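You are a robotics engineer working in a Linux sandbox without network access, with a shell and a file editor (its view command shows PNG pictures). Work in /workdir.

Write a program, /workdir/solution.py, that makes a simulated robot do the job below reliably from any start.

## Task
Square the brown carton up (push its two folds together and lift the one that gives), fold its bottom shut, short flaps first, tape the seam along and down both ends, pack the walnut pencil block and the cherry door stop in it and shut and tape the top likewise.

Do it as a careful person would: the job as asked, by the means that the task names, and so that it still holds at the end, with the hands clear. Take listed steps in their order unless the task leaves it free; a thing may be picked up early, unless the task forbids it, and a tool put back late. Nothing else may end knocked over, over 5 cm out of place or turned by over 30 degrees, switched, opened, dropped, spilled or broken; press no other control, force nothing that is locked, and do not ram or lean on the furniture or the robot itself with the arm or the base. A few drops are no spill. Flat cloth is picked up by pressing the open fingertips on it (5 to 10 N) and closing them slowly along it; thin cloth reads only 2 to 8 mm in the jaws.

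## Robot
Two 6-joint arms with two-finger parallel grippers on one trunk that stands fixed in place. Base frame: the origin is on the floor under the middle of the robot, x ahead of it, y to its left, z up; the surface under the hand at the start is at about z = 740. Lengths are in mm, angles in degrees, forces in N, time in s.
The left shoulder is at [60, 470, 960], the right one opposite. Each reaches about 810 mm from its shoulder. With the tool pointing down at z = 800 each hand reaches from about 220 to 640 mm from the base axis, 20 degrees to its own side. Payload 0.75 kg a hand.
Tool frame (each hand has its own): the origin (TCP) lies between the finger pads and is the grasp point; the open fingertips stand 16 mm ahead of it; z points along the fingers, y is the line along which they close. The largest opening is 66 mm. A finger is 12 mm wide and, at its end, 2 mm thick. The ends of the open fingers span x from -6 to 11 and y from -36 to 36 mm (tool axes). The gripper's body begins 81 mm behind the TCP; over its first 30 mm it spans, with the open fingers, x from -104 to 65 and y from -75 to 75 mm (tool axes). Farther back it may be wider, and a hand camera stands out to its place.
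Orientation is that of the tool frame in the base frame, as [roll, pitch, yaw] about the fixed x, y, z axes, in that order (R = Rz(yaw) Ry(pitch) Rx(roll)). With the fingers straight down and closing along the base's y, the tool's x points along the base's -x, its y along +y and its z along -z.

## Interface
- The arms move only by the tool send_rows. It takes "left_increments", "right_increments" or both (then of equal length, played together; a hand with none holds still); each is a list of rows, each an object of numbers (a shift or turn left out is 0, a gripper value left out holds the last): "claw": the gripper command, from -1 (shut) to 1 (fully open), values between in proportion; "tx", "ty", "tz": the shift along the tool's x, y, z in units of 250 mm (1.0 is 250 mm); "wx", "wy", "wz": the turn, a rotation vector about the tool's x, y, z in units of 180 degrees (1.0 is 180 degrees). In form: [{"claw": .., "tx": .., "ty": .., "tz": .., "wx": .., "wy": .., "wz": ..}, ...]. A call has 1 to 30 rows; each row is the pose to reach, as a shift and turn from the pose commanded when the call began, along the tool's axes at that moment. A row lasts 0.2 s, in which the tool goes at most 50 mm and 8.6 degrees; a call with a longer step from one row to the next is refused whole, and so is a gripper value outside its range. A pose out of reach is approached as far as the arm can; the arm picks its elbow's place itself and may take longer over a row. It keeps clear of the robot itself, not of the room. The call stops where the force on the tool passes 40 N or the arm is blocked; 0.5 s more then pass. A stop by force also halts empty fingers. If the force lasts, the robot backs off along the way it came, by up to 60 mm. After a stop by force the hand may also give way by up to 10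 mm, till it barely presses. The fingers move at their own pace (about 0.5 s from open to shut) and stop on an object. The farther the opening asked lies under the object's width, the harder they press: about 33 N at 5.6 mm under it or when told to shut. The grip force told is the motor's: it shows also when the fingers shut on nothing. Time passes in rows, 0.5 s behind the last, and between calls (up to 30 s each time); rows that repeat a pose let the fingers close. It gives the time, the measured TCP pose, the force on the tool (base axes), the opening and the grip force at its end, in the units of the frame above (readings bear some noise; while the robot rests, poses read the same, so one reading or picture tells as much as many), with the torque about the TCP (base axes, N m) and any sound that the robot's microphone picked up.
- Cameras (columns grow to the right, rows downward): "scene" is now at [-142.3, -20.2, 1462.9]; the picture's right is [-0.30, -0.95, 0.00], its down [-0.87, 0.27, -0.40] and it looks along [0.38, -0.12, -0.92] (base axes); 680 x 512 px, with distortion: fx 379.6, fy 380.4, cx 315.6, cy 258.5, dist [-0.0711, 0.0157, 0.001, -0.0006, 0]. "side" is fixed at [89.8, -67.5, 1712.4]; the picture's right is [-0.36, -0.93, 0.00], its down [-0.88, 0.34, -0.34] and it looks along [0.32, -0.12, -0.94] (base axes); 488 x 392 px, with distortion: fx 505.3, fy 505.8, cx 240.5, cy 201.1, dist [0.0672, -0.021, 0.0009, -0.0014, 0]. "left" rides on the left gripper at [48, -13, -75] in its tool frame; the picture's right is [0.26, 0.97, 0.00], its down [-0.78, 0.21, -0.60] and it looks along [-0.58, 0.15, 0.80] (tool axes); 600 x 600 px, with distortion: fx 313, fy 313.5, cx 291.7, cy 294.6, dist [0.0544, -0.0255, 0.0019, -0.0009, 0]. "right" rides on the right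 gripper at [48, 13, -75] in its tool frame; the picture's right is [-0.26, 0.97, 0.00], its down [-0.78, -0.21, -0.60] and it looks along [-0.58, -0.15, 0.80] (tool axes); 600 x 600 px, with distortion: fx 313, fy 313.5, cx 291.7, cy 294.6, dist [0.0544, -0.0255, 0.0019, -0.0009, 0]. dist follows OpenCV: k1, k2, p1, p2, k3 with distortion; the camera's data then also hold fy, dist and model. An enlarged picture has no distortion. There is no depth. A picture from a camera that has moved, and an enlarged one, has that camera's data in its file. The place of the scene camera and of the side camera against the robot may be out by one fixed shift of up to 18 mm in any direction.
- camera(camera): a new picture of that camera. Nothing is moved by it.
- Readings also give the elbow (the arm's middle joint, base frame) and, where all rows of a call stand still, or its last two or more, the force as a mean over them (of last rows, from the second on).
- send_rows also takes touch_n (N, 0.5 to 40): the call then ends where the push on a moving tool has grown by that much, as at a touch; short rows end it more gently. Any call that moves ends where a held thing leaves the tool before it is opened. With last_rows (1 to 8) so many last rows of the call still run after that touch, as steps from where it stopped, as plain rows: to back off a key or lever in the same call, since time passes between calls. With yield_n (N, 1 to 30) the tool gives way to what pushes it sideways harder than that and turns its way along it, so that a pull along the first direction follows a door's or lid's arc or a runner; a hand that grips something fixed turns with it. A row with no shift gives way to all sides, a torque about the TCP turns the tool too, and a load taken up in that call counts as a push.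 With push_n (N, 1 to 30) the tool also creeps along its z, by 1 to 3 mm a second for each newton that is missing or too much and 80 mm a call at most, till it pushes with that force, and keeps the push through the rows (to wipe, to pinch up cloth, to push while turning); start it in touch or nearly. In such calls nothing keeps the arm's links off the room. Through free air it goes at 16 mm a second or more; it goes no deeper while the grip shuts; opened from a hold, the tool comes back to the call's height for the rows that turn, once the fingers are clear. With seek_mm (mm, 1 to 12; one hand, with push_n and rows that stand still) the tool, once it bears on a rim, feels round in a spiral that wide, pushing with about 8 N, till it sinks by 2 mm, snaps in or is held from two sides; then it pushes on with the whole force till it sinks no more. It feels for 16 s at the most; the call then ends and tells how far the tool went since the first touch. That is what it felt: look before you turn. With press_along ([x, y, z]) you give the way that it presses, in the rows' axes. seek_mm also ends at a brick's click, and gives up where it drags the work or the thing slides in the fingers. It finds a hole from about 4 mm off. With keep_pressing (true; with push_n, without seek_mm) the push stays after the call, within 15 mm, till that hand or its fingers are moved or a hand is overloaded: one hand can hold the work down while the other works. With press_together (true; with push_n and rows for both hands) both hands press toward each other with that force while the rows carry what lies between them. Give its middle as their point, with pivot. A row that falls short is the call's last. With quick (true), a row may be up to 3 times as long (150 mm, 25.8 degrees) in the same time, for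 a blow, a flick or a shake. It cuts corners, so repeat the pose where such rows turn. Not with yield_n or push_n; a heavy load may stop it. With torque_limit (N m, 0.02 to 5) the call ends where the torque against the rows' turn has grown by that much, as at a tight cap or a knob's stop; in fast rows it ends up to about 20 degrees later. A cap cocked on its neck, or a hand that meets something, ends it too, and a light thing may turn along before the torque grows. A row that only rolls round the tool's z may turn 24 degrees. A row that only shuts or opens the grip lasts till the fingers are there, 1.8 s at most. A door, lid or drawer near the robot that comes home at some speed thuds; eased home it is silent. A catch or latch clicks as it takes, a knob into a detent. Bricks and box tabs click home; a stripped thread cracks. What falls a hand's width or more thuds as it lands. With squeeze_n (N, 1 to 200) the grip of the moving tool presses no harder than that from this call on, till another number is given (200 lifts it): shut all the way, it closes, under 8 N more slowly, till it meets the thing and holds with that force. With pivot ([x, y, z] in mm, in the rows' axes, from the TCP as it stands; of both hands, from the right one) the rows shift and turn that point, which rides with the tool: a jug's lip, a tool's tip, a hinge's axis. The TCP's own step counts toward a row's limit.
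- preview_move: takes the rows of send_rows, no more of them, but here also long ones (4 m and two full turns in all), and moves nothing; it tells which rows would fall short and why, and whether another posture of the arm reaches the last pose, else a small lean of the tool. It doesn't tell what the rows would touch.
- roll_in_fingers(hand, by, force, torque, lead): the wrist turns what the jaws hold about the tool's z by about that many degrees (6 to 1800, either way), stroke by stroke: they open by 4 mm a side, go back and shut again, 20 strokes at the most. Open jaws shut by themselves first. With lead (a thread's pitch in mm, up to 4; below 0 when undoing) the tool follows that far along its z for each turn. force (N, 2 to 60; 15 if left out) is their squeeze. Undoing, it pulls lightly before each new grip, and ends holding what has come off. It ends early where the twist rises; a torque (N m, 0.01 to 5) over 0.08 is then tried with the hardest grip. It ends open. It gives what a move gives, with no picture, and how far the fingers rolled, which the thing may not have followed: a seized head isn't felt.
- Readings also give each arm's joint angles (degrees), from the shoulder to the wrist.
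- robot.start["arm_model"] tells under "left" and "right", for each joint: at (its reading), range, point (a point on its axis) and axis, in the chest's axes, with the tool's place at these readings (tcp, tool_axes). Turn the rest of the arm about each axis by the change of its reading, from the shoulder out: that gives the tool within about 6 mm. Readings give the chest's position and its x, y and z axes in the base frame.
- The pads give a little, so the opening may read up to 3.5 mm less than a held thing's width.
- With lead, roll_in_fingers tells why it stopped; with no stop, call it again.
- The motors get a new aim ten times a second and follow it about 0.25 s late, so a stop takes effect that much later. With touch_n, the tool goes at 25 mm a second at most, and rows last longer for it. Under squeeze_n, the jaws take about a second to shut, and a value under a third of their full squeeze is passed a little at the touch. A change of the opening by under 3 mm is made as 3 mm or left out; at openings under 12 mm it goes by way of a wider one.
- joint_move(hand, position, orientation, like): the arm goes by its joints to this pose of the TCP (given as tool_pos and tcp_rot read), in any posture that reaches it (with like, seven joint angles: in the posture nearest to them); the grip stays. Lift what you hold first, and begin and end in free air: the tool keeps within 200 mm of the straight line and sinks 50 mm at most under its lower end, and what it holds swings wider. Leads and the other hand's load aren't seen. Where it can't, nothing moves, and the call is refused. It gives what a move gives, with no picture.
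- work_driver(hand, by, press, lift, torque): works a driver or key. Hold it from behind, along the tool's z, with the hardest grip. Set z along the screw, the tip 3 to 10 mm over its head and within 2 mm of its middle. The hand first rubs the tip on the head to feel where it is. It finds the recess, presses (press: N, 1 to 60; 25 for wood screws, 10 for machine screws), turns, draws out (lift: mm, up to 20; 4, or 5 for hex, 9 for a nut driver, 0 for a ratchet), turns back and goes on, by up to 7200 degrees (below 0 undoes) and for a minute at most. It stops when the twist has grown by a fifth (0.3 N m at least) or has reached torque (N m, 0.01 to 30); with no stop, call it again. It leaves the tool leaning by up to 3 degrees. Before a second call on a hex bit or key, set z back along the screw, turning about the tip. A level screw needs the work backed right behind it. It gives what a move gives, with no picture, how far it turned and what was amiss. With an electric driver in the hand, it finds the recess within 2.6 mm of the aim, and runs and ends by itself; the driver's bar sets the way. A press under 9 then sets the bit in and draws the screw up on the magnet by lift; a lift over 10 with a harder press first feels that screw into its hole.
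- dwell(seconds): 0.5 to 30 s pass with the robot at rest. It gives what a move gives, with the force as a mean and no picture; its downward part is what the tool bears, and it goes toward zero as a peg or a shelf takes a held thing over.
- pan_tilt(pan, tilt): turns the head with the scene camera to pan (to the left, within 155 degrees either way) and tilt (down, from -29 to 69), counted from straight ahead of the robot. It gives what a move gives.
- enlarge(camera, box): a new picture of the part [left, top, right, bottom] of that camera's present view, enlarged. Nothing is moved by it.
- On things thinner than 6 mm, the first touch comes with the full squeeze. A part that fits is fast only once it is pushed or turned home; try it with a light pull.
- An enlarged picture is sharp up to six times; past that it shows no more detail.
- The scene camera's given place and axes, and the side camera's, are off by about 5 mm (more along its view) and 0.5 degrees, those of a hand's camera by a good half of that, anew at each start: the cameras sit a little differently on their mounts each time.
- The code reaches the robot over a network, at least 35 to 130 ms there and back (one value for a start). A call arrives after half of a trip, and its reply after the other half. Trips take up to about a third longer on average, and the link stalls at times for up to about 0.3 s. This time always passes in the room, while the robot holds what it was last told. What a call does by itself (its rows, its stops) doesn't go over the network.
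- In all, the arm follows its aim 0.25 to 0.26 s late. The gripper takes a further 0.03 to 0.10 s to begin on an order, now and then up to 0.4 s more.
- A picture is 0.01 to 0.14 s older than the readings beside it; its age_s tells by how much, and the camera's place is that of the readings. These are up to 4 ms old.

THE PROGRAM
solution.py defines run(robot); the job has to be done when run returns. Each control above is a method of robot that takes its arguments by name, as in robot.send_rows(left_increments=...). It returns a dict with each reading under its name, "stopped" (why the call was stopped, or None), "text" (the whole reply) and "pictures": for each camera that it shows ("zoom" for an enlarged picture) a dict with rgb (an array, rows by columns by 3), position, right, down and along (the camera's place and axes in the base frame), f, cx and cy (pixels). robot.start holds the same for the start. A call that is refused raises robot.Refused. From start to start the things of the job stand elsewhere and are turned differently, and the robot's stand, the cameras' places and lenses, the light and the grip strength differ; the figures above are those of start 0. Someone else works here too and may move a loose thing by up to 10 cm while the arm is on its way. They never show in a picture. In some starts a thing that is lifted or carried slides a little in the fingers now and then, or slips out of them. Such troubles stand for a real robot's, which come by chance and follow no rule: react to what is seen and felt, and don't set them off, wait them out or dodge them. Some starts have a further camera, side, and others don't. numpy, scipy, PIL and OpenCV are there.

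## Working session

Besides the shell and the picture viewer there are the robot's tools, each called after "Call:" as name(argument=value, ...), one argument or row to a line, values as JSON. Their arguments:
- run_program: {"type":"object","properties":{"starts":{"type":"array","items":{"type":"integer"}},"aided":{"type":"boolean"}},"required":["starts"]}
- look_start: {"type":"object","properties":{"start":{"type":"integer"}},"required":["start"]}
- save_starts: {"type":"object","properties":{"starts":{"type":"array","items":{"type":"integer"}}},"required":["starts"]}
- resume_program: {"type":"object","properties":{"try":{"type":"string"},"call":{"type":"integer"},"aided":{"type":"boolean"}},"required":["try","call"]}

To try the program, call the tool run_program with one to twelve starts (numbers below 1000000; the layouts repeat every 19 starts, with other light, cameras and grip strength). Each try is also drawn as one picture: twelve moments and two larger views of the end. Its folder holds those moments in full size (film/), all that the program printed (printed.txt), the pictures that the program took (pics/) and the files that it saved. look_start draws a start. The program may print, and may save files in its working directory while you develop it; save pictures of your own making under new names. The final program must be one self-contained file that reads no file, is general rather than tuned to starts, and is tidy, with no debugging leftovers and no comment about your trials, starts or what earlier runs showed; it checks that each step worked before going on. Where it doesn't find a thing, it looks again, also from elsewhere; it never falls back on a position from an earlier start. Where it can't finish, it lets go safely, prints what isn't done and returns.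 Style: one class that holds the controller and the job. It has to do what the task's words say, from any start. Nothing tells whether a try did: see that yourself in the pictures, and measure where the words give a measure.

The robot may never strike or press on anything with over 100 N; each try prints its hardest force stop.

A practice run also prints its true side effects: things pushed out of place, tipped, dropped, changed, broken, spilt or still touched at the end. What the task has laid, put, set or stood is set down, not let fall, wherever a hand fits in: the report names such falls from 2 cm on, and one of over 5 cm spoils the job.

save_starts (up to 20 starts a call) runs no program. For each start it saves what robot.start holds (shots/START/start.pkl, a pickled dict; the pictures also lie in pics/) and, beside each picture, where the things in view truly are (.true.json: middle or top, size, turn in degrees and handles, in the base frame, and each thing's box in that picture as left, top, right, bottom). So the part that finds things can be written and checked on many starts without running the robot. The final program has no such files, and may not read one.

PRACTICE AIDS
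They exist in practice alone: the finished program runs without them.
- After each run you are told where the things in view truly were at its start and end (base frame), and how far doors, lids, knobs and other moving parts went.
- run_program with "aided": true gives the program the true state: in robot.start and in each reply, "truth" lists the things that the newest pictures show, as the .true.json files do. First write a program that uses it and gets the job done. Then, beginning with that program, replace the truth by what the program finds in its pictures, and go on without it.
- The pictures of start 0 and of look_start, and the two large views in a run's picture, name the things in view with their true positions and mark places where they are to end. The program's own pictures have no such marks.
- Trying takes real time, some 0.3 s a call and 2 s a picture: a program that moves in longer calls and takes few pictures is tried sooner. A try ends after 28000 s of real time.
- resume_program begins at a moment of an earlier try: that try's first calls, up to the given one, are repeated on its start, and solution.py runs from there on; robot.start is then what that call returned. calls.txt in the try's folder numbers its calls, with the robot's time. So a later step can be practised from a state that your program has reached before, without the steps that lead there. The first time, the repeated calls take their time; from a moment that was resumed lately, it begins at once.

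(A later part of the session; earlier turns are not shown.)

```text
truly, at the start (base frame, mm): brown carton middle [383.0, -276.0, 742.0], turned -82.0 degrees; walnut pencil block middle [554.0, -10.0, 759.0], turned -149.0 degrees; brown carton inside top [339.0, -282.0, 818.0], turned -82.0 degrees; cherry door stop middle [387.0, 123.0, 757.0], turned 87.0 degrees; brown carton back wall middle [403.0, -424.0, 751.0], turned to 178.0 degrees (shut 90.0, open 0.0); brown carton back bottom flap middle [315.0, -436.0, 751.0], turned to 0.0 degrees (shut 90.0, open 0.0); brown carton back top flap middle [491.0, -413.0, 751.0], turned to 0.0 degrees (shut 90.0, open 0.0); red tape gun middle [436.0, -621.0, 769.0], turned 5.0 degrees; brown carton front bottom flap middle [295.0, -288.0, 742.0], turned to 0.0 degrees (shut 90.0, open 0.0); brown carton left wall middle [380.0, -246.0, 748.0], turned to 2.0 degrees (shut 90.0, open 0.0); brown carton front top flap middle [472.0, -264.0, 742.0], turned to 0.0 degrees (shut 90.0, open 0.0); brown carton left bottom flap middle [295.0, -257.0, 748.0], turned to 0.0 degrees (shut 90.0, open 0.0); brown carton left top flap middle [464.0, -235.0, 748.0], turned to 0.0 degrees (shut 90.0, open 0.0)
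truly, at the end (base frame, mm): brown carton middle [437.0, -151.0, 792.0], turned -91.0 degrees; walnut pencil block middle [353.0, -185.0, 766.0], turned -1.0 degrees; brown carton inside top [361.0, -150.0, 748.0], turned -91.0 degrees; cherry door stop middle [367.0, -140.0, 761.0], turned -2.0 degrees
truly, parts that move: brown carton back wall turns from 90 (shut) to 0 (open) degrees: 178 at the start, 45 to 178 on the way, 90.3 at the end; brown carton back bottom flap turns from 90 (shut) to 0 (open) degrees: 0 at the start, -13.8 to 90.3 on the way, 90 at the end; brown carton back top flap turns from 90 (shut) to 0 (open) degrees: 0 at the start, -14 to 90.3 on the way, 90.3 at the end; brown carton front bottom flap turns from 90 (shut) to 0 (open) degrees: 0 at the start, -1.5 to 90.3 on the way, 90 at the end; brown carton left wall turns from 90 (shut) to 0 (open) degrees: 2 at the start, 2 to 135 on the way, 89.7 at the end; brown carton front top flap turns from 90 (shut) to 0 (open) degrees: 0 at the start, -0.9 to 90.3 on the way, 90.3 at the end; brown carton left bottom flap turns from 90 (shut) to 0 (open) degrees: 0 at the start, -0.7 to 137.7 on the way, 89.7 at the end; brown carton left top flap turns from 90 (shut) to 0 (open) degrees: 0 at the start, -0.4 to 133.2 on the way, 90 at the end
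30,-12,-29] -53 tilt 89/90
  1428 search tape gun 0.49 at [431,-353,789] yaw -143 err [29,-11,-28] -54 tilt 89/90
  1429 see tape gun 0.36 FAIL at [432,-354,788] yaw -141 err [30,-12,-29] -52 tilt 90/90
While backing off: the tape gun is not to be seen

























































































































































































































































































































































































































































































































































































































































































































































































































































































































































































































































































































































































































































































































































































































































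!! 312 7_2 the long flaps spring open shut_long_flaps:1613 [90,60,38,88,88,1,0,0,0]
!! 923 16_2 the tape gun has slipped out of the hand take_gun:1753 move:2217 move:780 [90,90,90,90,90,90,90,90,90]
!! 1055 17_1 the tape gun has slipped out of the hand mend_tail:1818 take_gun:1753 move:2217 [90,90,90,90,?,90,90,90,90]
!! 1133 17_1 the tape does not go down the end mend_tail:1820 [90,90,90,90,90,90,90,90,90]
!! 1206 17_1 the tape does not go down the end mend_tail:1820 [90,90,90,90,90,90,90,90,90]
!! 1281 17_1 the tape does not go down the end mend_tail:1820 [90,90,90,90,90,90,90,90,90]
!! 1358 17_1 the tape does not go down the end mend_tail:1820 [90,90,90,90,90,90,90,90,90]
!! 1409 17_1 the tape gun has slipped out of the hand mend_tail:1818 tape_half:1870 tear_off:1835 [90,90,90,90,90,90,90,90,90]
== end at (17, 0) call 1431 t 3047

start 178: the program ran to its end; ended at 2260 s after 1041 calls; force stops 0; side effects: none; picture: runs/117_start178/film.png
truly, at the start (base frame, mm): brown carton middle [461.0, -126.0, 742.0], turned -114.0 degrees; walnut pencil block middle [488.0, 200.0, 759.0], turned 41.0 degrees; brown carton inside top [420.0, -108.0, 818.0], turned -114.0 degrees; cherry door stop middle [315.0, 141.0, 757.0], turned -133.0 degrees; brown carton back bottom flap middle [320.0, -227.0, 751.0], turned to 0.0 degrees (shut 90.0, open 0.0); brown carton right bottom flap middle [311.0, -257.0, 744.0], turned to -0.0 degrees (shut 90.0, open 0.0); brown carton front bottom flap middle [380.0, -90.0, 742.0], turned to 0.0 degrees (shut 90.0, open 0.0); brown carton back wall middle [401.0, -263.0, 751.0], turned to 178.0 degrees (shut 90.0, open 0.0); brown carton left bottom flap middle [395.0, -64.0, 748.0], turned to 0.0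 degrees (shut 90.0, open 0.0); brown carton left wall middle [473.0, -98.0, 748.0], turned to 2.0 degrees (shut 90.0, open 0.0); brown carton back top flap middle [483.0, -298.0, 751.0], turned to 0.0 degrees (shut 90.0, open 0.0); brown carton front top flap middle [543.0, -161.0, 742.0], turned to 0.0 degrees (shut 90.0, open 0.0); brown carton left top flap middle [551.0, -132.0, 748.0], turned to 0.0 degrees (shut 90.0, open 0.0)
truly, at the end (base frame, mm): brown carton middle [466.0, -149.0, 792.0], turned -94.0 degrees; walnut pencil block middle [377.0, -128.0, 765.0], turned 172.0 degrees; brown carton inside top [389.0, -144.0, 748.0], turned -94.0 degrees; cherry door stop middle [387.0, -173.0, 764.0], turned -6.0 degrees; red tape gun middle [422.0, -490.0, 769.0], turned 13.0 degrees; blue buffing cloth middle [601.0, 405.0, 758.0], its own corners [[492.0, 376.0, 741.0], [600.0, 402.0, 741.0], [721.0, 472.0, 741.0], [624.0, 341.0, 741.0]], 26% lying open; brown carton right wall middle [382.0, -253.0, 792.0], turned to 88.0 degrees (shut 90.0, open 0.0); brown carton right top flap middle [383.0, -215.0, 839.0], turned to 90.0 degrees (shut 90.0, open 0.0); brown carton left wall middle [396.0, -40.0, 792.0], turned to 88.0 degrees (shut 90.0, open 0.0)
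truly, parts that move: brown carton back bottom flap turns from 90 (shut) to 0 (open) degrees: 0 at the start, -13.8 to 90.4 on the way, 90 at the end; brown carton right bottom flap turns from 90 (shut) to 0 (open) degrees: -0 at the start, -0 to 137.2 on the way, 89.7 at the end; brown carton front bottom flap turns from 90 (shut) to 0 (open) degrees: 0 at the start, -3 to 90.3 on the way, 90 at the end; brown carton back wall turns from 90 (shut) to 0 (open) degrees: 178 at the start, 45 to 178 on the way, 92 at the end; brown carton left bottom flap turns from 90 (shut) to 0 (open) degrees: 0 at the start, -0.5 to 136.9 on the way, 89.7 at the end; brown carton left wall turns from 90 (shut) to 0 (open) degrees: 2 at the start, 2 to 135 on the way, 88 at the end; brown carton back top flap turns from 90 (shut) to 0 (open) degrees: 0 at the start, -12.2 to 90.3 on the way, 90.3 at the end; brown carton front top flap turns from 90 (shut) to 0 (open) degrees: 0 at the start, -0.6 to 90.3 on the way, 90.3 at the end
rr [0,-3,0] [0,-3,0]
  1021 tape scene True [35,51,36,53,0,1,-2,0]
== 17_0 return_gun call 1021 t 2219 cpu 161
  1023 held 0.71 at [383,-398,966] yaw 87 err [2,-2,-3] 2 tilt 89/89 in tool [-2,7,107] [6,-90,-4] pivot 89 across -3 dip 71 roller [384,-400,816]
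  1033 see tape gun 0.71 at [423,-492,768] yaw 13 err [1,-2,-1] 0 tilt 0/0
== 17_1 mend_tail call 1033 t 2247 cpu 165
  1034 see carton 0.65 at [389,-150,792] yaw -93 bends [88,90,90,90,90,90,90,90,90] true [88,?,?,?,?,?,?,?,90] err [0,-3,0] [0,-3,0]
  1036 tape right True [59,64,56,62,-1,2,-1,0]
== 18_0 check_seam call 1037 t 2259 cpu 165
  1038 see carton 0.65 at [389,-150,792] yaw -93 bends [88,90,90,90,90,90,90,90,90] true [88,90,90,90,90,90,90,90,90] err [0,-3,0] [0,-3,0]
  1039 tape scene True [52,59,54,61,0,1,-1,1]
  1040 see carton 0.65 at [389,-150,792] yaw -93 bends [88,90,90,90,90,90,90,90,90] true [88,?,?,?,?,?,?,?,90] err [0,-3,0] [0,-3,0]
  1041 tape scene True [35,50,37,52,0,1,-1,1]

























































































































































































































































































































































































































































































































































































































































































































































































































































































































































































































































































































































































































































































































































































































































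!! 491 9_3 the tape does not hold the seam tape_half:1874 check_seam:1802 [88,90,90,90,90,?,?,0,?]
== end at (99, 0) call 1041 t 2259

start 181: the program ran to its end; ended at 2076 s after 958 calls; force stops 0; side effects: none; picture: runs/117_start181/film.png
truly, at the start (base frame, mm): brown carton middle [396.0, -148.0, 742.0], turned -96.0 degrees; walnut pencil block middle [483.0, 112.0, 759.0], turned 60.0 degrees; brown carton inside top [351.0, -143.0, 818.0], turned -96.0 degrees; cherry door stop middle [347.0, 109.0, 757.0], turned 14.0 degrees; brown carton left wall middle [399.0, -118.0, 748.0], turned to 2.0 degrees (shut 90.0, open 0.0); brown carton left bottom flap middle [314.0, -109.0, 748.0], turned to 0.0 degrees (shut 90.0, open 0.0); brown carton front bottom flap middle [307.0, -139.0, 742.0], turned to 0.0 degrees (shut 90.0, open 0.0); brown carton back wall middle [381.0, -297.0, 751.0], turned to 178.0 degrees (shut 90.0, open 0.0); brown carton back bottom flap middle [293.0, -288.0, 751.0], turned to 0.0 degrees (shut 90.0, open 0.0); brown carton left top flap middle [483.0, -126.0, 748.0], turned to 0.0 degrees (shut 90.0, open 0.0); brown carton front top flap middle [484.0, -156.0, 742.0], turned to 0.0 degrees (shut 90.0, open 0.0); brown carton back top flap middle [469.0, -306.0, 751.0], turned to 0.0 degrees (shut 90.0, open 0.0); carton leaflet middle [714.0, -190.0, 873.0], turned -99.0 degrees; red tape gun middle [428.0, -499.0, 769.0], turned -1.0 degrees; blue buffing cloth middle [601.0, 355.0, 758.0], its own corners [[492.0, 326.0, 741.0], [600.0, 352.0, 741.0], [721.0, 422.0, 741.0], [624.0, 291.0, 741.0]], 26% lying open
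truly, at the end (base frame, mm): brown carton middle [449.0, -151.0, 792.0], turned -94.0 degrees; walnut pencil block middle [367.0, -130.0, 765.0], turned 173.0 degrees; brown carton inside top [372.0, -146.0, 748.0], turned -94.0 degrees; red tape gun middle [428.0, -486.0, 769.0], turned 5.0 degrees; blue buffing cloth middle [601.0, 355.0, 758.0], its own corners [[492.0, 326.0, 741.0], [600.0, 352.0, 741.0], [721.0, 422.0, 741.0], [624.0, 291.0, 741.0]], 26% lying open; brown carton right wall middle [365.0, -255.0, 792.0], turned to 88.2 degrees (shut 90.0, open 0.0); brown carton right top flap middle [366.0, -217.0, 839.0], turned to 90.0 degrees (shut 90.0, open 0.0); brown carton left wall middle [380.0, -42.0, 792.0], turned to 88.2 degrees (shut 90.0, open 0.0)
truly, parts that move: brown carton left wall turns from 90 (shut) to 0 (open) degrees: 2 at the start, 2 to 135 on the way, 88.2 at the end; brown carton left bottom flap turns from 90 (shut) to 0 (open) degrees: 0 at the start, 0 to 137 on the way, 89.7 at the end; brown carton front bottom flap turns from 90 (shut) to 0 (open) degrees: 0 at the start, -1.9 to 90.3 on the way, 90 at the end; brown carton back wall turns from 90 (shut) to 0 (open) degrees: 178 at the start, 45 to 178 on the way, 91.8 at the end; brown carton back bottom flap turns from 90 (shut) to 0 (open) degrees: 0 at the start, -13.6 to 90.4 on the way, 90 at the end; brown carton left top flap turns from 90 (shut) to 0 (open) degrees: 0 at the start, 0 to 132.6 on the way, 90 at the end; brown carton front top flap turns from 90 (shut) to 0 (open) degrees: 0 at the start, -1.9 to 90.3 on the way, 90.3 at the end; brown carton back top flap turns from 90 (shut) to 0 (open) degrees: 0 at the start, -13 to 90.3 on the way, 90.3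 at the end
e carton 0.63 at [384,-144,793] yaw -94 bends [89,90,90,91,90,90,90,90,90] true [88,90,90,?,90,90,90,90,90] err [12,4,1] [12,4,1]
  939 tape scene True [39,52,40,55,-2,1,-2,1]
== 17_0 return_gun call 939 t 2038 cpu 158
  941 held 0.66 at [372,-397,963] yaw 86 err [14,4,-3] 1 tilt 89/89 in tool [-5,8,110] [5,-93,-3] pivot 87 across -2 dip 71 roller [373,-400,814]
  950 see tape gun 0.64 at [442,-482,768] yaw 5 err [14,4,-1] 0 tilt 0/0
== 17_1 mend_tail call 950 t 2064 cpu 160
  951 see carton 0.64 at [384,-144,793] yaw -94 bends [89,90,90,91,90,90,90,90,90] true [88,?,?,?,?,?,?,?,90] err [12,4,1] [11,4,1]
  953 tape right True [61,64,59,65,-2,1,-1,0]
== 18_0 check_seam call 954 t 2076 cpu 161
  955 see carton 0.64 at [384,-144,793] yaw -94 bends [89,90,90,91,90,90,90,90,90] true [88,90,90,90,90,90,90,90,90] err [12,4,1] [11,4,1]
  956 tape scene True [54,61,54,61,-1,1,-1,1]
  957 see carton 0.63 at [384,-144,793] yaw -94 bends [89,90,90,91,90,90,90,90,90] true [88,?,?,?,?,?,?,?,90] err [12,4,1] [11,5,1]
  958 tape scene True [36,54,38,53,-1,1,-1,1]












































































































































































































































































































































































































































































































































































































































































































































































































































































































































































































































































































































































































































































































































































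













































































== end at (99, 0) call 958 t 2076

start 164: the program ran to its end; ended at 2095 s after 957 calls; force stops 0; side effects: none; picture: runs/117_start164/film.png
truly, at the start (base frame, mm): brown carton middle [418.0, -196.0, 742.0], turned -77.0 degrees; walnut pencil block middle [548.0, 84.0, 759.0], turned -54.0 degrees; brown carton inside top [375.0, -206.0, 818.0], turned -77.0 degrees; cherry door stop middle [403.0, 97.0, 757.0], turned -24.0 degrees; brown carton back wall middle [452.0, -342.0, 751.0], turned to 178.0 degrees (shut 90.0, open 0.0); brown carton left wall middle [411.0, -166.0, 748.0], turned to 2.0 degrees (shut 90.0, open 0.0); brown carton back bottom flap middle [365.0, -362.0, 751.0], turned to 0.0 degrees (shut 90.0, open 0.0); brown carton front bottom flap middle [332.0, -216.0, 742.0], turned to 0.0 degrees (shut 90.0, open 0.0); brown carton left bottom flap middle [329.0, -185.0, 748.0], turned to 0.0 degrees (shut 90.0, open 0.0); brown carton right wall middle [459.0, -371.0, 744.0], turned to 2.0 degrees (shut 90.0, open 0.0); brown carton right bottom flap middle [376.0, -390.0, 744.0], turned to -0.0 degrees (shut 90.0, open 0.0); brown carton back top flap middle [539.0, -322.0, 751.0], turned to 0.0 degrees (shut 90.0, open 0.0); brown carton front top flap middle [505.0, -175.0, 742.0], turned to 0.0 degrees (shut 90.0, open 0.0); brown carton left top flap middle [494.0, -147.0, 748.0], turned to 0.0 degrees (shut 90.0, open 0.0); red tape gun middle [493.0, -542.0, 769.0], turned 20.0 degrees; carton leaflet middle [748.0, -195.0, 873.0], turned -86.0 degrees
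truly, at the end (base frame, mm): brown carton middle [466.0, -148.0, 792.0], turned -93.0 degrees; walnut pencil block middle [387.0, -126.0, 765.0], turned 170.0 degrees; brown carton inside top [390.0, -144.0, 748.0], turned -93.0 degrees; cherry door stop middle [388.0, -170.0, 763.0], turned -5.0 degrees; red tape gun middle [493.0, -540.0, 769.0], turned 25.0 degrees; brown carton right wall middle [383.0, -252.0, 792.0], turned to 89.4 degrees (shut 90.0, open 0.0); blue buffing cloth middle [651.0, 355.0, 758.0], its own corners [[542.0, 326.0, 741.0], [650.0, 352.0, 741.0], [771.0, 422.0, 741.0], [674.0, 291.0, 741.0]], 26% lying open; brown carton right top flap middle [385.0, -213.0, 839.0], turned to 90.0 degrees (shut 90.0, open 0.0); brown carton left wall middle [395.0, -38.0, 792.0], turned to 89.4 degrees (shut 90.0, open 0.0)
truly, parts that move: brown carton back wall turns from 90 (shut) to 0 (open) degrees: 178 at the start, 45 to 178 on the way, 90.6 at the end; brown carton left wall turns from 90 (shut) to 0 (open) degrees: 2 at the start, 2 to 135 on the way, 89.4 at the end; brown carton back bottom flap turns from 90 (shut) to 0 (open) degrees: 0 at the start, -14.3 to 90.5 on the way, 90 at the end; brown carton front bottom flap turns from 90 (shut) to 0 (open) degrees: 0 at the start, -2.8 to 90.5 on the way, 90 at the end; brown carton left bottom flap turns from 90 (shut) to 0 (open) degrees: 0 at the start, 0 to 138 on the way, 89.7 at the end; brown carton right wall turns from 90 (shut) to 0 (open) degrees: 2 at the start, 2 to 135 on the way, 89.4 at the end; brown carton right bottom flap turns from 90 (shut) to 0 (open) degrees: -0 at the start, -0 to 137.4 on the way, 89.7 at the end; brown carton back top flap turns from 90 (shut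) to 0 (open) degrees: 0 at the start, -14.2 to 90.3 on the way, 90.3 at the end
36 see carton 0.57 at [392,-148,794] yaw -93 bends [89,90,90,90,90,90,90,90,90] true [89,90,90,?,90,90,90,90,90] err [3,-3,2] [2,-2,2]
  937 tape scene True [37,51,38,52,0,1,-1,0]
== 17_0 return_gun call 937 t 2054 cpu 159
  939 held 0.68 at [383,-410,965] yaw 84 err [2,-3,1] 0 tilt 89/89 in tool [-9,8,99] [6,-92,-2] pivot 88 across -8 dip 70 roller [386,-409,816]
  949 see tape gun 0.62 at [500,-547,768] yaw 25 err [7,-7,-1] 0 tilt 0/0
== 17_1 mend_tail call 949 t 2082 cpu 162
  950 see carton 0.55 at [392,-148,794] yaw -93 bends [89,90,90,90,90,90,90,90,90] true [89,?,?,?,?,?,?,?,90] err [3,-3,2] [3,-3,2]
  952 tape right True [57,63,57,60,-1,0,-2,1]
== 18_0 check_seam call 953 t 2094 cpu 162
  954 see carton 0.55 at [392,-148,794] yaw -93 bends [89,90,90,90,90,90,90,90,90] true [89,90,90,90,90,90,90,90,90] err [3,-3,2] [3,-2,2]
  955 tape scene True [55,59,54,60,0,1,0,1]
  956 see carton 0.55 at [392,-148,794] yaw -93 bends [89,90,90,90,90,90,90,90,90] true [89,?,?,?,?,?,?,?,90] err [3,-3,2] [3,-2,2]
  957 tape scene True [36,52,35,52,0,1,-1,0]







































































































































































































































































































































































































































































































































































































































































































































































































































































































































































































































































































































































































































































































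


















































































































































== end at (99, 0) call 957 t 2094

start 168: the program ran to its end; ended at 2033 s after 930 calls; force stops 0; side effects: none; picture: runs/117_start168/film.png
truly, at the start (base frame, mm): brown carton middle [521.0, -337.0, 742.0], turned -92.0 degrees; walnut pencil block middle [579.0, 45.0, 759.0], turned 11.0 degrees; brown carton inside top [476.0, -336.0, 818.0], turned -92.0 degrees; cherry door stop middle [408.0, 71.0, 757.0], turned -91.0 degrees; brown carton front bottom flap middle [432.0, -335.0, 742.0], turned to 0.0 degrees (shut 90.0, open 0.0); brown carton left bottom flap middle [437.0, -305.0, 748.0], turned to 0.0 degrees (shut 90.0, open 0.0); brown carton back bottom flap middle [428.0, -485.0, 751.0], turned to 0.0 degrees (shut 90.0, open 0.0); brown carton right bottom flap middle [431.0, -515.0, 744.0], turned to -0.0 degrees (shut 90.0, open 0.0); brown carton left wall middle [521.0, -307.0, 748.0], turned to 2.0 degrees (shut 90.0, open 0.0); brown carton back wall middle [517.0, -487.0, 751.0], turned to 178.0 degrees (shut 90.0, open 0.0); brown carton right wall middle [516.0, -518.0, 744.0], turned to 2.0 degrees (shut 90.0, open 0.0); brown carton left top flap middle [606.0, -310.0, 748.0], turned to 0.0 degrees (shut 90.0, open 0.0); brown carton front top flap middle [610.0, -340.0, 742.0], turned to 0.0 degrees (shut 90.0, open 0.0); brown carton back top flap middle [606.0, -490.0, 751.0], turned to 0.0 degrees (shut 90.0, open 0.0); red tape gun middle [489.0, -673.0, 769.0], turned -2.0 degrees
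truly, at the end (base frame, mm): brown carton middle [477.0, -150.0, 792.0], turned -90.0 degrees; walnut pencil block middle [391.0, -132.0, 765.0], turned -2.0 degrees; brown carton inside top [400.0, -150.0, 748.0], turned -90.0 degrees; cherry door stop middle [392.0, -177.0, 763.0], turned 0.0 degrees; red tape gun middle [489.0, -664.0, 769.0], turned 2.0 degrees; brown carton right wall middle [399.0, -259.0, 792.0], turned to 88.3 degrees (shut 90.0, open 0.0); brown carton right top flap middle [399.0, -221.0, 839.0], turned to 90.0 degrees (shut 90.0, open 0.0); brown carton left wall middle [401.0, -45.0, 792.0], turned to 88.3 degrees (shut 90.0, open 0.0)
truly, parts that move: brown carton front bottom flap turns from 90 (shut) to 0 (open) degrees: 0 at the start, -2.1 to 90.3 on the way, 90 at the end; brown carton left bottom flap turns from 90 (shut) to 0 (open) degrees: 0 at the start, -0.3 to 137.1 on the way, 89.7 at the end; brown carton back bottom flap turns from 90 (shut) to 0 (open) degrees: 0 at the start, -13.8 to 90.3 on the way, 90 at the end; brown carton right bottom flap turns from 90 (shut) to 0 (open) degrees: -0 at the start, -0 to 136.9 on the way, 89.7 at the end; brown carton left wall turns from 90 (shut) to 0 (open) degrees: 2 at the start, 2 to 135 on the way, 88.3 at the end; brown carton back wall turns from 90 (shut) to 0 (open) degrees: 178 at the start, 45 to 178 on the way, 91.7 at the end; brown carton right wall turns from 90 (shut) to 0 (open) degrees: 2 at the start, 2 to 135 on the way, 88.3 at the end; brown carton left top flap turns from 90 (shut) to 0 (open) degrees: 0 at the start, -0.8 to 136.8 on the way, 90 at the end
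 see carton 0.66 at [397,-147,792] yaw -89 bends [88,90,90,90,90,90,90,90,90] true [88,90,90,?,90,90,90,90,90] err [-4,5,0] [-2,6,0]
  910 tape scene True [42,54,44,56,0,2,-1,0]
== 17_0 return_gun call 910 t 1992 cpu 162
  912 held 0.73 at [407,-391,967] yaw 89 err [1,7,-1] 2 tilt 89/88 in tool [-3,7,104] [6,-90,-3] pivot 90 across -5 dip 72 roller [409,-396,817]
  922 see tape gun 0.72 at [493,-658,768] yaw 3 err [4,6,-1] 1 tilt 0/0
== 17_1 mend_tail call 922 t 2020 cpu 164
  923 see carton 0.66 at [397,-147,792] yaw -89 bends [88,90,90,90,90,90,90,90,90] true [88,?,?,?,?,?,?,?,90] err [-4,5,0] [-2,6,0]
  925 tape right True [59,65,56,62,-1,2,-2,0]
== 18_0 check_seam call 926 t 2033 cpu 165
  927 see carton 0.66 at [397,-147,792] yaw -89 bends [88,90,90,90,90,90,90,90,90] true [88,90,90,90,90,90,90,90,90] err [-4,5,0] [-2,6,0]
  928 tape scene True [57,61,56,60,-1,1,-1,1]
  929 see carton 0.66 at [397,-147,792] yaw -89 bends [88,90,90,90,90,90,90,90,90] true [88,?,?,?,?,?,?,?,90] err [-4,5,0] [-2,6,0]
  930 tape scene True [41,55,41,57,-1,1,-1,1]
























































































































































































































































































































































































































































































































































































































































































































































































































































































































































































































































































































































































































































































































































































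

































































== end at (99, 0) call 930 t 2033

start 170: the program ran to its end; ended at 2048 s after 919 calls; force stops 0; side effects: none; picture: runs/117_start170/film.png
truly, at the start (base frame, mm): brown carton middle [405.0, -165.0, 742.0], turned -94.0 degrees; walnut pencil block middle [480.0, 151.0, 759.0], turned -35.0 degrees; brown carton inside top [360.0, -162.0, 818.0], turned -94.0 degrees; cherry door stop middle [310.0, 54.0, 757.0], turned 175.0 degrees; brown carton left bottom flap middle [322.0, -129.0, 748.0], turned to 0.0 degrees (shut 90.0, open 0.0); brown carton left wall middle [407.0, -135.0, 748.0], turned to 2.0 degrees (shut 90.0, open 0.0); brown carton back wall middle [395.0, -314.0, 751.0], turned to 178.0 degrees (shut 90.0, open 0.0); brown carton front bottom flap middle [316.0, -159.0, 742.0], turned to 0.0 degrees (shut 90.0, open 0.0); brown carton back bottom flap middle [306.0, -308.0, 751.0], turned to 0.0 degrees (shut 90.0, open 0.0); brown carton left top flap middle [492.0, -140.0, 748.0], turned to 0.0 degrees (shut 90.0, open 0.0); brown carton back top flap middle [484.0, -320.0, 751.0], turned to 0.0 degrees (shut 90.0, open 0.0); brown carton front top flap middle [494.0, -171.0, 742.0], turned to 0.0 degrees (shut 90.0, open 0.0); carton leaflet middle [695.0, -230.0, 873.0], turned -90.0 degrees; blue buffing cloth middle [601.0, 305.0, 758.0], its own corners [[492.0, 276.0, 741.0], [600.0, 302.0, 741.0], [721.0, 372.0, 741.0], [624.0, 241.0, 741.0]], 26% lying open; red tape gun middle [415.0, -580.0, 769.0], turned 0.0 degrees
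truly, at the end (base frame, mm): brown carton middle [436.0, -154.0, 792.0], turned -93.0 degrees; walnut pencil block middle [354.0, -133.0, 765.0], turned 174.0 degrees; brown carton inside top [359.0, -150.0, 748.0], turned -93.0 degrees; cherry door stop middle [348.0, -175.0, 763.0], turned -4.0 degrees; red tape gun middle [409.0, -568.0, 769.0], turned 5.0 degrees; blue buffing cloth middle [601.0, 305.0, 758.0], its own corners [[492.0, 276.0, 741.0], [600.0, 302.0, 741.0], [721.0, 372.0, 741.0], [624.0, 241.0, 741.0]], 26% lying open; brown carton right wall middle [353.0, -258.0, 792.0], turned to 88.9 degrees (shut 90.0, open 0.0); brown carton right top flap middle [354.0, -220.0, 839.0], turned to 90.0 degrees (shut 90.0, open 0.0); brown carton left wall middle [364.0, -44.0, 792.0], turned to 88.9 degrees (shut 90.0, open 0.0)
truly, parts that move: brown carton left bottom flap turns from 90 (shut) to 0 (open) degrees: 0 at the start, 0 to 137.2 on the way, 89.7 at the end; brown carton left wall turns from 90 (shut) to 0 (open) degrees: 2 at the start, 2 to 135 on the way, 88.9 at the end; brown carton back wall turns from 90 (shut) to 0 (open) degrees: 178 at the start, 45 to 178 on the way, 91.1 at the end; brown carton front bottom flap turns from 90 (shut) to 0 (open) degrees: 0 at the start, -2.2 to 90.4 on the way, 90 at the end; brown carton back bottom flap turns from 90 (shut) to 0 (open) degrees: 0 at the start, -13.5 to 90.4 on the way, 90 at the end; brown carton left top flap turns from 90 (shut) to 0 (open) degrees: 0 at the start, 0 to 136.7 on the way, 90 at the end; brown carton back top flap turns from 90 (shut) to 0 (open) degrees: 0 at the start, -13.2 to 90.3 on the way, 90.3 at the end; brown carton front top flap turns from 90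 (shut) to 0 (open) degrees: 0 at the start, -0.5 to 90.3 on the way, 90.3 at the end
r [-8,3,1] [-9,4,2]
  900 tape scene True [37,52,39,51,0,1,-1,0]
== 17_0 return_gun call 900 t 2008 cpu 162
  902 held 0.61 at [342,-403,966] yaw 85 err [-8,4,0] -2 tilt 89/90 in tool [-9,6,108] [6,-94,-4] pivot 86 across -4 dip 70 roller [343,-404,817]
  911 see tape gun 0.65 at [402,-567,768] yaw 5 err [-7,1,-1] 0 tilt 0/0
== 17_1 mend_tail call 911 t 2035 cpu 164
  912 see carton 0.62 at [350,-148,793] yaw -93 bends [89,90,90,91,90,90,90,90,90] true [89,?,?,?,?,?,?,?,90] err [-8,3,1] [-9,4,2]
  914 tape right True [59,61,58,60,-1,1,-1,0]
== 18_0 check_seam call 915 t 2047 cpu 164
  916 see carton 0.62 at [350,-148,793] yaw -93 bends [89,90,90,91,90,90,90,90,90] true [89,90,90,90,90,90,90,90,90] err [-8,3,1] [-9,4,2]
  917 tape scene True [53,57,53,57,0,1,-1,0]
  918 see carton 0.62 at [350,-148,793] yaw -93 bends [89,90,90,91,90,90,90,90,90] true [89,?,?,?,?,?,?,?,90] err [-8,3,1] [-9,4,2]
  919 tape scene True [37,52,38,51,-1,1,-1,0]


















































































































































































































































































































































































































































































































































































































































































































































































































































































































































































































































































































































































































































































































































































































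






































!! 516 12_0 the door stop is no longer where it was pack:2039 hand_over:1913 carry:1932 [89,90,90,90,90,1,1,0,0]
== end at (99, 0) call 919 t 2047

start 165: the program ran to its end; ended at 2094 s after 947 calls; force stops 0; side effects: none; picture: runs/117_start165/film.png
truly, at the start (base frame, mm): brown carton middle [426.0, -46.0, 742.0], turned -87.0 degrees; walnut pencil block middle [554.0, 272.0, 759.0], turned 1.0 degrees; brown carton inside top [381.0, -48.0, 818.0], turned -87.0 degrees; cherry door stop middle [388.0, 235.0, 757.0], turned -28.0 degrees; brown carton back bottom flap middle [345.0, -200.0, 751.0], turned to 0.0 degrees (shut 90.0, open 0.0); brown carton front bottom flap middle [337.0, -51.0, 742.0], turned to 0.0 degrees (shut 90.0, open 0.0); brown carton left bottom flap middle [339.0, -20.0, 748.0], turned to 0.0 degrees (shut 90.0, open 0.0); brown carton back wall middle [434.0, -196.0, 751.0], turned to 178.0 degrees (shut 90.0, open 0.0); brown carton left wall middle [424.0, -16.0, 748.0], turned to 2.0 degrees (shut 90.0, open 0.0); brown carton left top flap middle [509.0, -11.0, 748.0], turned to 0.0 degrees (shut 90.0, open 0.0); brown carton back top flap middle [522.0, -191.0, 751.0], turned to 0.0 degrees (shut 90.0, open 0.0); brown carton front top flap middle [514.0, -41.0, 742.0], turned to 0.0 degrees (shut 90.0, open 0.0); red tape gun middle [457.0, -419.0, 769.0], turned -5.0 degrees; blue buffing cloth middle [651.0, 505.0, 758.0], its own corners [[542.0, 476.0, 741.0], [650.0, 502.0, 741.0], [771.0, 572.0, 741.0], [674.0, 441.0, 741.0]], 26% lying open
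truly, at the end (base frame, mm): brown carton middle [489.0, -146.0, 792.0], turned -92.0 degrees; walnut pencil block middle [400.0, -128.0, 765.0], turned -9.0 degrees; brown carton inside top [413.0, -143.0, 748.0], turned -92.0 degrees; cherry door stop middle [404.0, -171.0, 764.0], turned -5.0 degrees; red tape gun middle [455.0, -412.0, 769.0], turned 14.0 degrees; brown carton right wall middle [408.0, -251.0, 792.0], turned to 88.8 degrees (shut 90.0, open 0.0); brown carton right top flap middle [409.0, -213.0, 839.0], turned to 90.0 degrees (shut 90.0, open 0.0); brown carton left wall middle [417.0, -38.0, 792.0], turned to 88.8 degrees (shut 90.0, open 0.0); blue buffing cloth middle [651.0, 505.0, 758.0], its own corners [[542.0, 476.0, 741.0], [650.0, 502.0, 741.0], [771.0, 572.0, 741.0], [674.0, 441.0, 741.0]], 26% lying open
truly, parts that move: brown carton back bottom flap turns from 90 (shut) to 0 (open) degrees: 0 at the start, -14 to 90.3 on the way, 90 at the end; brown carton front bottom flap turns from 90 (shut) to 0 (open) degrees: 0 at the start, -3.2 to 90.3 on the way, 90 at the end; brown carton left bottom flap turns from 90 (shut) to 0 (open) degrees: 0 at the start, -0.7 to 136.8 on the way, 89.7 at the end; brown carton back wall turns from 90 (shut) to 0 (open) degrees: 178 at the start, 45 to 178 on the way, 91.2 at the end; brown carton left wall turns from 90 (shut) to 0 (open) degrees: 2 at the start, 2 to 135 on the way, 88.8 at the end; brown carton left top flap turns from 90 (shut) to 0 (open) degrees: 0 at the start, 0 to 134 on the way, 90 at the end; brown carton back top flap turns from 90 (shut) to 0 (open) degrees: 0 at the start, -13.7 to 90.3 on the way, 90.3 at the end; brown carton front top flap turns from 90 (shut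) to 0 (open) degrees: 0 at the start, -0.6 to 90.3 on the way, 90.3 at the end
[-5,-2,1]
  927 tape scene True [23,43,24,44,-1,1,-1,1]
== 17_0 return_gun call 927 t 2053 cpu 162
  929 held 0.62 at [401,-398,963] yaw 85 err [-2,-1,-2] 0 tilt 89/89 in tool [1,7,103] [5,-92,-5] pivot 88 across 1 dip 71 roller [403,-402,814]
  939 see tape gun 0.67 at [451,-414,768] yaw 14 err [-4,-2,-1] 0 tilt 0/0
== 17_1 mend_tail call 939 t 2081 cpu 164
  940 see carton 0.66 at [408,-146,793] yaw -92 bends [89,90,90,90,90,90,90,90,90] true [89,?,?,?,?,?,?,?,90] err [-5,-2,1] [-5,-2,1]
  942 tape right True [59,60,58,59,-2,0,-1,1]
== 18_0 check_seam call 943 t 2093 cpu 164
  944 see carton 0.67 at [408,-146,793] yaw -92 bends [89,90,90,90,90,90,90,90,90] true [89,90,90,90,90,90,90,90,90] err [-5,-1,1] [-5,-2,1]
  945 tape scene True [45,56,48,56,-1,1,-2,1]
  946 see carton 0.66 at [408,-146,793] yaw -92 bends [89,90,90,90,90,90,90,90,90] true [89,?,?,?,?,?,?,?,90] err [-5,-1,0] [-5,-2,1]
  947 tape scene True [24,40,25,42,-1,1,-2,1]

























































































































































































































































































































































































































































































































































































































































































































































































































































































































































































































































































































































































































































































































































































































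































!! 608 12_0 the pencil block is no longer where it was pack:2039 hand_over:1913 carry:1932 [89,?,90,?,90,?,0,0,0]
== end at (99, 0) call 947 t 2093

start 166: the program ran to its end; ended at 2187 s after 1005 calls; force stops 0; side effects: none; picture: runs/117_start166/film.png
truly, at the start (base frame, mm): brown carton middle [345.0, -130.0, 742.0], turned -90.0 degrees; walnut pencil block middle [415.0, 200.0, 759.0], turned -90.0 degrees; brown carton inside top [300.0, -130.0, 818.0], turned -90.0 degrees; cherry door stop middle [293.0, 263.0, 757.0], turned 162.0 degrees; brown carton left wall middle [345.0, -100.0, 748.0], turned to 2.0 degrees (shut 90.0, open 0.0); brown carton left bottom flap middle [260.0, -100.0, 748.0], turned to 0.0 degrees (shut 90.0, open 0.0); brown carton front bottom flap middle [256.0, -130.0, 742.0], turned to 0.0 degrees (shut 90.0, open 0.0); brown carton back wall middle [345.0, -280.0, 751.0], turned to 178.0 degrees (shut 90.0, open 0.0); brown carton back bottom flap middle [256.0, -280.0, 751.0], turned to 0.0 degrees (shut 90.0, open 0.0); brown carton left top flap middle [430.0, -100.0, 748.0], turned to 0.0 degrees (shut 90.0, open 0.0); brown carton front top flap middle [434.0, -130.0, 742.0], turned to 0.0 degrees (shut 90.0, open 0.0); brown carton back top flap middle [434.0, -280.0, 751.0], turned to 0.0 degrees (shut 90.0, open 0.0); carton leaflet middle [645.0, -130.0, 873.0], turned -90.0 degrees; red tape gun middle [365.0, -480.0, 769.0], turned 0.0 degrees
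truly, at the end (base frame, mm): brown carton middle [475.0, -152.0, 792.0], turned -96.0 degrees; walnut pencil block middle [391.0, -125.0, 765.0], turned -7.0 degrees; brown carton inside top [399.0, -144.0, 748.0], turned -96.0 degrees; cherry door stop middle [389.0, -168.0, 763.0], turned -5.0 degrees; red tape gun middle [369.0, -480.0, 769.0], turned 0.0 degrees; blue buffing cloth middle [551.0, 405.0, 758.0], its own corners [[442.0, 376.0, 741.0], [550.0, 402.0, 741.0], [671.0, 472.0, 741.0], [574.0, 341.0, 741.0]], 26% lying open; brown carton right wall middle [387.0, -252.0, 792.0], turned to 88.3 degrees (shut 90.0, open 0.0); brown carton right top flap middle [390.0, -214.0, 839.0], turned to 90.0 degrees (shut 90.0, open 0.0); brown carton left wall middle [409.0, -40.0, 792.0], turned to 88.3 degrees (shut 90.0, open 0.0)
truly, parts that move: brown carton left wall turns from 90 (shut) to 0 (open) degrees: 2 at the start, 2 to 134.1 on the way, 88.3 at the end; brown carton left bottom flap turns from 90 (shut) to 0 (open) degrees: 0 at the start, 0 to 137.5 on the way, 89.7 at the end; brown carton front bottom flap turns from 90 (shut) to 0 (open) degrees: 0 at the start, -2.7 to 90.3 on the way, 90 at the end; brown carton back wall turns from 90 (shut) to 0 (open) degrees: 178 at the start, 45.9 to 178 on the way, 91.7 at the end; brown carton back bottom flap turns from 90 (shut) to 0 (open) degrees: 0 at the start, -14.2 to 90.3 on the way, 90 at the end; brown carton left top flap turns from 90 (shut) to 0 (open) degrees: 0 at the start, 0 to 135.9 on the way, 90 at the end; brown carton front top flap turns from 90 (shut) to 0 (open) degrees: 0 at the start, -2.1 to 90.3 on the way, 90.3 at the end; brown carton back top flap turns from 90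 (shut) to 0 (open) degrees: 0 at the start, -14 to 90.3 on the way, 90.3 at the end
 yaw -95 bends [89,90,90,91,90,90,90,90,90] true [88,?,90,?,90,90,90,90,90] err [2,-2,1] [3,-2,1]
  986 tape scene True [26,46,28,46,0,1,-1,0]
  988 held 0.63 at [380,-409,973] yaw 79 err [3,-1,0] 0 tilt 87/88 in tool [-5,16,101] [2,-93,1] pivot 87 across -2 dip 66 roller [387,-399,824]
  997 see tape gun 0.66 at [373,-482,768] yaw 0 err [4,-2,-1] 0 tilt 0/0
  998 see carton 0.59 at [401,-148,793] yaw -95 bends [89,90,90,91,90,90,90,90,90] true [88,?,?,?,?,?,?,?,90] err [2,-2,1] [3,-2,1]
  1000 tape right True [56,62,56,59,-1,0,0,1]
== 18_0 check_seam call 1001 t 2187 cpu 178
  1002 see carton 0.59 at [401,-148,793] yaw -95 bends [89,90,90,91,90,90,90,90,90] true [88,90,90,90,90,90,90,90,90] err [2,-2,1] [3,-2,1]
  1003 tape scene True [49,56,49,58,0,1,-1,0]
  1004 see carton 0.60 at [401,-148,793] yaw -95 bends [89,90,90,91,90,90,90,90,90] true [88,?,?,?,?,?,?,?,90] err [2,-2,1] [3,-2,1]
  1005 tape scene True [27,46,28,46,0,1,-1,0]























































































































































































































































































































































































































































































































































































































































































































































































































































































































































































































































































































































































































































































































































































































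

































!! 596 12_0 the pencil block has slipped out of the hand pack:2039 hand_over:1913 carry:1934 [?,90,90,?,90,1,0,0,0]
== end at (99, 0) call 1005 t 2187
```

```bash
cd /workdir; sed -n 183,400p src/p6.py
```

```text
    def pick(self, hand, name, way, opening, least, most, centre=np.zeros(3)):
        """Come along a way to a thing, and take hold of it. The jaws turn it square, with the given centre between them."""
        self.travel(hand, way[0], opening)
        self.still_there(name, 7., ('scene', hand))
        self.move(10, **{hand: way[1]})
        self.settle(hand)
        self.grasp(hand, least, most)
        pose = compose(invert(self.pose(hand)), self.things[name]['pose'])
        across = pose[1][:, np.abs(pose[1][1]).argmax()]
        pose = swung(pose, PADS, np.degrees(np.cross(across * np.sign(across[1]), LEFT)))
        self.held[hand], self.taken_at[hand] = (name, shifted(pose, -LEFT * (pose[0] + pose[1] @ centre))), way[1]

    def gun_pivot(self):
        """How far the gun has swung in the fingers: 0 across them as it lay, 90 in line with them."""
        nose = self.held['right'][1][1][:, 0]
        return heading((-nose[0], nose[2]))

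    @staticmethod
    def rearing(pose, turn=0., shift=np.zeros(3), until=62):
        """The gun's poses while it rears up on its nose, till it hangs free. Until a tilt, it also turns and shifts by so much."""
        nose, across = (pose[0] + pose[1] @ NOSE) * LEVEL + TABLE * UP, np.cross(UP, pose[1][:, 0])
        return [shifted(swung(swung(pose, nose, tilt * across), nose, turn * share ** 2 * UP), share * shift + lift * UP)
                for tilt, lift in ((0, 0), (12, 0), (24, 0), (36, 0), (48, 0), (62, 0), (76, 8), (80, 40))
                for share in [min(1, tilt / until)]]

    @staticmethod
    def leading(poses, grip, swing):
        """The hand's poses for those of the rearing gun, which swings so far in the fingers while its weight turns it."""
        return [compose(pose, invert(swung(grip, PADS, swing * min(1, k / 4) * LEFT))) for k, pose in enumerate(poses)]

    def gun_ways(self, gun):
        """The ways in which the right hand might take the lying gun, the plainest first."""
        (position, R), others = gun['pose'], self.thing_boxes('tape gun') + [BASE_PLATE]
        bearing, handle = heading(R[:, 0]), (position + R @ HANDLE) * LEVEL + (TABLE + 18) * UP
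        inward, turns = ((600, -560, 0) - position - R @ NOSE) * LEVEL, sorted({0, np.clip(bearing, -20, 20) - bearing}, key=abs)
        for roll, drawn, turn in itertools.product((0, 180) if R[2, 2] > 0 else (180, 0), (0, .3, .6, 1), turns):
            poses = self.rearing(gun['pose'], turn, drawn * inward)
            room = distance([skin(boxes_of(dict(gun, pose=pose))) for pose in poses], others)
            for dip in (90, 75, 60, 105) if room.min() > min(room[0], 18) - 6 and room[-1] > 15 else ():
                hold = tip_at(handle, pointing(bearing, dip, roll))
                yield [shifted(hold, 65 * UP)] + self.leading(poses, compose(invert(hold), gun['pose']), dip * cos(roll))

    def tipping_ways(self, gun):
        """The ways in which the right hand might take the gun that stands on an edge, slide it away and tip it over."""
        position, R = gun['pose']
        bearing, plate = heading(R[:, 0]), np.sign(R[:, 2] @ np.cross(R[:, 0], UP))  # 1 if its plate is on its left
        holds = [tip_at(np.maximum(position + R @ (along, HANDLE[1], 0) - 20 * UP, (0, -np.inf, TABLE + 3)),
                        spin(lean * toward(bearing)) @ pointing(bearing, dip, roll))
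                 for lean in (0, 20, -20) for along in (-70, -110, -45) for dip in (90, 70, 110, 50) for roll in (0, 180)]
        holds = (hold for hold in holds if self.ease('right', [shifted(hold, -65 * hold[1][:, 2]), hold], ('tape gun', 'table'), 60) > .2)
        for hold in itertools.islice(holds, 8):
            for side, turned, (x, y) in itertools.product((plate, -plate), sorted((0, 45, -45), key=lambda t: abs(wrap(t - bearing))),
                                                          ((450, -500), (400, -560))):
                goal = shifted(swung(gun['pose'], position, wrap(turned - bearing) * UP), ((x, y, 0) - position) * LEVEL)
                edge = goal[0] * LEVEL + TABLE * UP + 25 * toward(turned + 90 * side)
                route = self.sliding_route(gun, goal) + [swung(goal, edge, -side * angle * toward(turned)) for angle in (20, 38, 55)]
                way = [shifted(compose(pose, compose(invert(gun['pose']), hold)), min(k, 4) * UP) for k, pose in enumerate(route)]
                if distance([skin(boxes_of(dict(gun, pose=pose))) for pose in route[-4:]], self.thing_boxes('tape gun')).min() > 15:
                    yield [shifted(hold, -65 * hold[1][:, 2])] + way + [shifted(way[-1], 15 * UP - 75 * way[-1][1][:, 2])]

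    def lay_gun_flat(self, gun):
        way = self.choose('right', self.tipping_ways(gun), ('tape gun', 'table'), 50)
        if not way:
            return self.slide_out(gun, np.array([450., -520., 0.]))
        self.pick('right', 'tape gun', way, 60, 16, 42, HANDLE)
        self.move(10, right=way[2:-1])
        self.held['right'] = None
        self.grip(right=56.)
        self.move(10, right=way[-1])
        self.things['tape gun'] = grounded(self.things['tape gun'])
        self.park('right')

    def take_gun(self):
        """Take the tape gun by its handle, and let it swing into line with the fingers."""
        for _ in range(6):
            if self.holds('right'):
                self.put_gun_back()
            gun = self.find('tape gun')
            if abs(gun['pose'][1][2, 2]) < .7:
                self.lay_gun_flat(gun)
                continue
            if not self.gun_home or not self.gun_out and self.steps(self.gun_home, gun['pose'], 35, 26) > 1:
                self.gun_home = gun['pose']  # if someone has moved it, that is its place now
            self.gun_out, way = True, self.choose('right', self.gun_ways(gun), ('tape gun', 'table'), 56)
            if not way:
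                self.slide_out(gun, np.array([450., -520., 0.]))
                continue
            self.pick('right', 'tape gun', way, 56, 14, 30, HANDLE)
            self.held['right'] = 'tape gun', swung(self.held['right'][1], PADS, wrap(90 - self.gun_pivot()) * LEFT)
            self.move(8, right=way[2:])
            self.see_gun('right')
            if abs(self.gun_pivot() - 90) < 12 and self.held['right'][1][1][1, 1] > 0:
                return
        raise RuntimeError('the tape gun does not come into line with the fingers')

    def put_gun_back(self):
        """Set the gun's nose on the table, and lower its handle while it swings back in the fingers."""
        with contextlib.suppress(RuntimeError):
            self.see_gun('right', 'scene')
        swing = wrap(self.gun_pivot() - 180 * (self.held['right'][1][1][1, 1] < 0))
        grip = swung(self.held['right'][1], PADS, -swing * LEFT)
        homes = [swung(self.gun_home, self.gun_home[0], turn * UP) for turn in (0, 11, -11, 21, -21)]
        way = self.choose('right', (self.leading(self.rearing(home, 0, ahead * home[1][:, 0], 36), grip, swing)[::-1]
                                    for aheads in ((0, 40, -40), (-70, -100, -130)) for home in homes for ahead in aheads), ('table',))
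        if not way:
            raise RuntimeError("the tape gun's place is out of reach")
        self.travel('right', way[0])
        self.move(8, right=way[1:4])
        self.held['right'] = None
        self.things['tape gun'] = dict(self.things['tape gun'], pose=compose(way[-1], grip))
        self.move(8, right=way[4:])
        self.grip(right=56.)
        self.nudge(20, right=90 * UP)

    def return_gun(self):
        for _ in range(3):
            self.put_away()
            if self.steps(self.find('tape gun', shift=12., turn=6.)['pose'], self.gun_home, 35, 26) == 1:
                self.gun_out = False
                return
            self.take_gun()
        raise RuntimeError('the tape gun is not in its place')

    def shows_tape(self, view, line, across):
        """Whether the tape, yellower than the card, lies along a line of points and not beside it."""
        points = line + np.outer((-9, 9, -50, 50), across)[:, None]
        yellow = sample(view['log'], project(view['lens'], self.camera_pose(view), points))[..., 2]
        yellow = yellow > np.median(yellow[2:]) + .07
        return yellow[:2].mean() > .85 and yellow[2:].mean() < .2

    def seam_holds(self, end, far):
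        """Whether the tape lies flat on both long flaps, from the middle so far toward an end."""
        flaps = mouth(self.find('carton', flaps=0.))
        line = (flaps['near']['hinge'] + flaps['far']['hinge']) / 2 + np.outer(np.linspace(0, far, 20), flaps[end]['out'])
        return self.shows_tape(self.view('scene', self.things['carton']), line, flaps['far']['out'])

    def check_seam(self, *ends):
        if not all(self.seam_holds(end, 95) for end in ends):
            raise RuntimeError('the tape does not hold the seam')

    def tail_holds(self):
        """Look with the right hand's camera whether the tape goes down the right end wall."""
        flaps = mouth(self.find('carton', flaps=0.))
        edge, out = flaps['right']['hinge'], flaps['right']['out']
        for dip, far in ((55, 40), (62, 75)):
            self.travel('right', tip_at(edge + far * out + 50 * UP, pointing(heading(-out), dip)), FULL_OPENING, False)
            if self.shows_tape(self.view('right'), edge - np.outer(np.arange(4, 37, 4), UP), flaps['far']['out']):
                return True
        return False

    def mend_tail(self):
        """Tape the right half again if the tape doesn't go down the wall."""
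        if not self.tail_holds():
            for step in (self.shut_long_flaps, self.take_gun, self.tape_half, self.return_gun):
                step()
            if not self.tail_holds():
                raise RuntimeError('the tape does not go down the end')
        self.park()

    def tear_off(self, out):
        """Draw the level gun away from the wall till the tape parts, and let it hang again."""
        self.sounds, start = '', self.aim('right')

        def at(far, rise):
            return shifted(swung(start, self.tip('right', start), rise * np.cross(out, UP)), far * out)

        rise = next((rise for rise in (0, 15, 30) if leeway(self.joints_for('right', at(160, rise))) > 0), 45)
        for far in (125, 160, 195):
            self.relax(8, right=at(far, rise))
            if 'snap' in self.sounds:
                break
        self.move(14, right=shifted(at(far, 60), 30 * UP))

    def tape_half(self):
        """Tape the seam from its middle to the right end and down that wall, and tear the tape off."""
        flaps = self.flaps()
        if min(flaps[side]['angle'] for side in ('near', 'far')) < 82:
            raise RuntimeError('the long flaps are not shut')
        out = flaps['right']['out']
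        edge = (flaps['near']['hinge'] + flaps['far']['hinge']) / 2 + (LONG + CARD) * out + CARD / 2 * UP

        def at(point, tilt):
            axes = spin(tilt * np.cross(UP, out)) @ np.column_stack([-UP, -out, np.cross(UP, out)])
            return compose((point - axes @ ROLLER, axes), invert(self.held['right'][1]))

        start = edge - (LONG + CARD + 9) * out + ROLLER_RADIUS * UP
        tilt = next((tilt for tilt in (20, 24, 28) if leeway(self.joints_for('right', at(start + 40 * UP, tilt))) > 10), 34)
        self.travel('right', at(start + 35 * UP, tilt))
        self.see_gun('right', 'scene')
        self.move(8, right=at(start + 16 * UP, tilt))
        self.settle('right')
        self.move(5, right=at(start, tilt))
        self.taped[flaps['right']['index']] = False
        longer = self.press(right=-8 * UP)['right'] @ self.aim('right')[1]
        self.held['right'] = 'tape gun', shifted(self.held['right'][1], -longer)
        self.move(6, {'right': -9 * UP}, right=at(edge + ROLLER_RADIUS * UP - 22 * out, 20))
        lead = np.clip(-out @ self.overshoot('right'), -10, 15) * out  # the tape holds the soft arm back
        for angle, force in ((0, 9), (20, 8), (45, 5), (70, 2), (90, 0)):
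            normal = cos(angle) * UP + sin(angle) * out
            self.move(7, {'right': -force * normal}, right=at(edge + lead + (ROLLER_RADIUS + angle / 20) * normal, 20 + .72 * angle))
        self.see_gun('right', 'scene')  # held level, it sags in the fingers
        roller = self.tip('right', self.pose('right')) - edge
        beyond = shifted(self.aim('right'), max(0, ROLLER_RADIUS - roller @ out) * out)
        self.move(5, right=[beyond, shifted(beyond, min(0, -14 - roller[2]) * UP)])
        self.press(False, right=-8 * out)
        self.nudge(5, right=((edge - self.tip('right', self.aim('right')))[2] - TAIL) * UP)
        self.tear_off(out)
        self.relax(left=shifted(self.aim('left'), 70 * UP))
        self.park('left')
        self.expect({flap['index']: 90 for flap in flaps.values()})
        self.check_seam('right')
        self.taped[flaps['right']['index']] = True

    def face_untaped_end(self):
        """Turn the carton so that an end that still needs tape is on the right."""
        carton = self.find('carton', shift=12., turn=8.)
        end = next(flap for flap in map(mouth(carton).get, ('right', 'left')) if not self.taped.get(flap['index']))
        self.swivel(heading(carton['pose'][1][:, 0]) - 90 - heading(end['out']), self.standing_place())
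```

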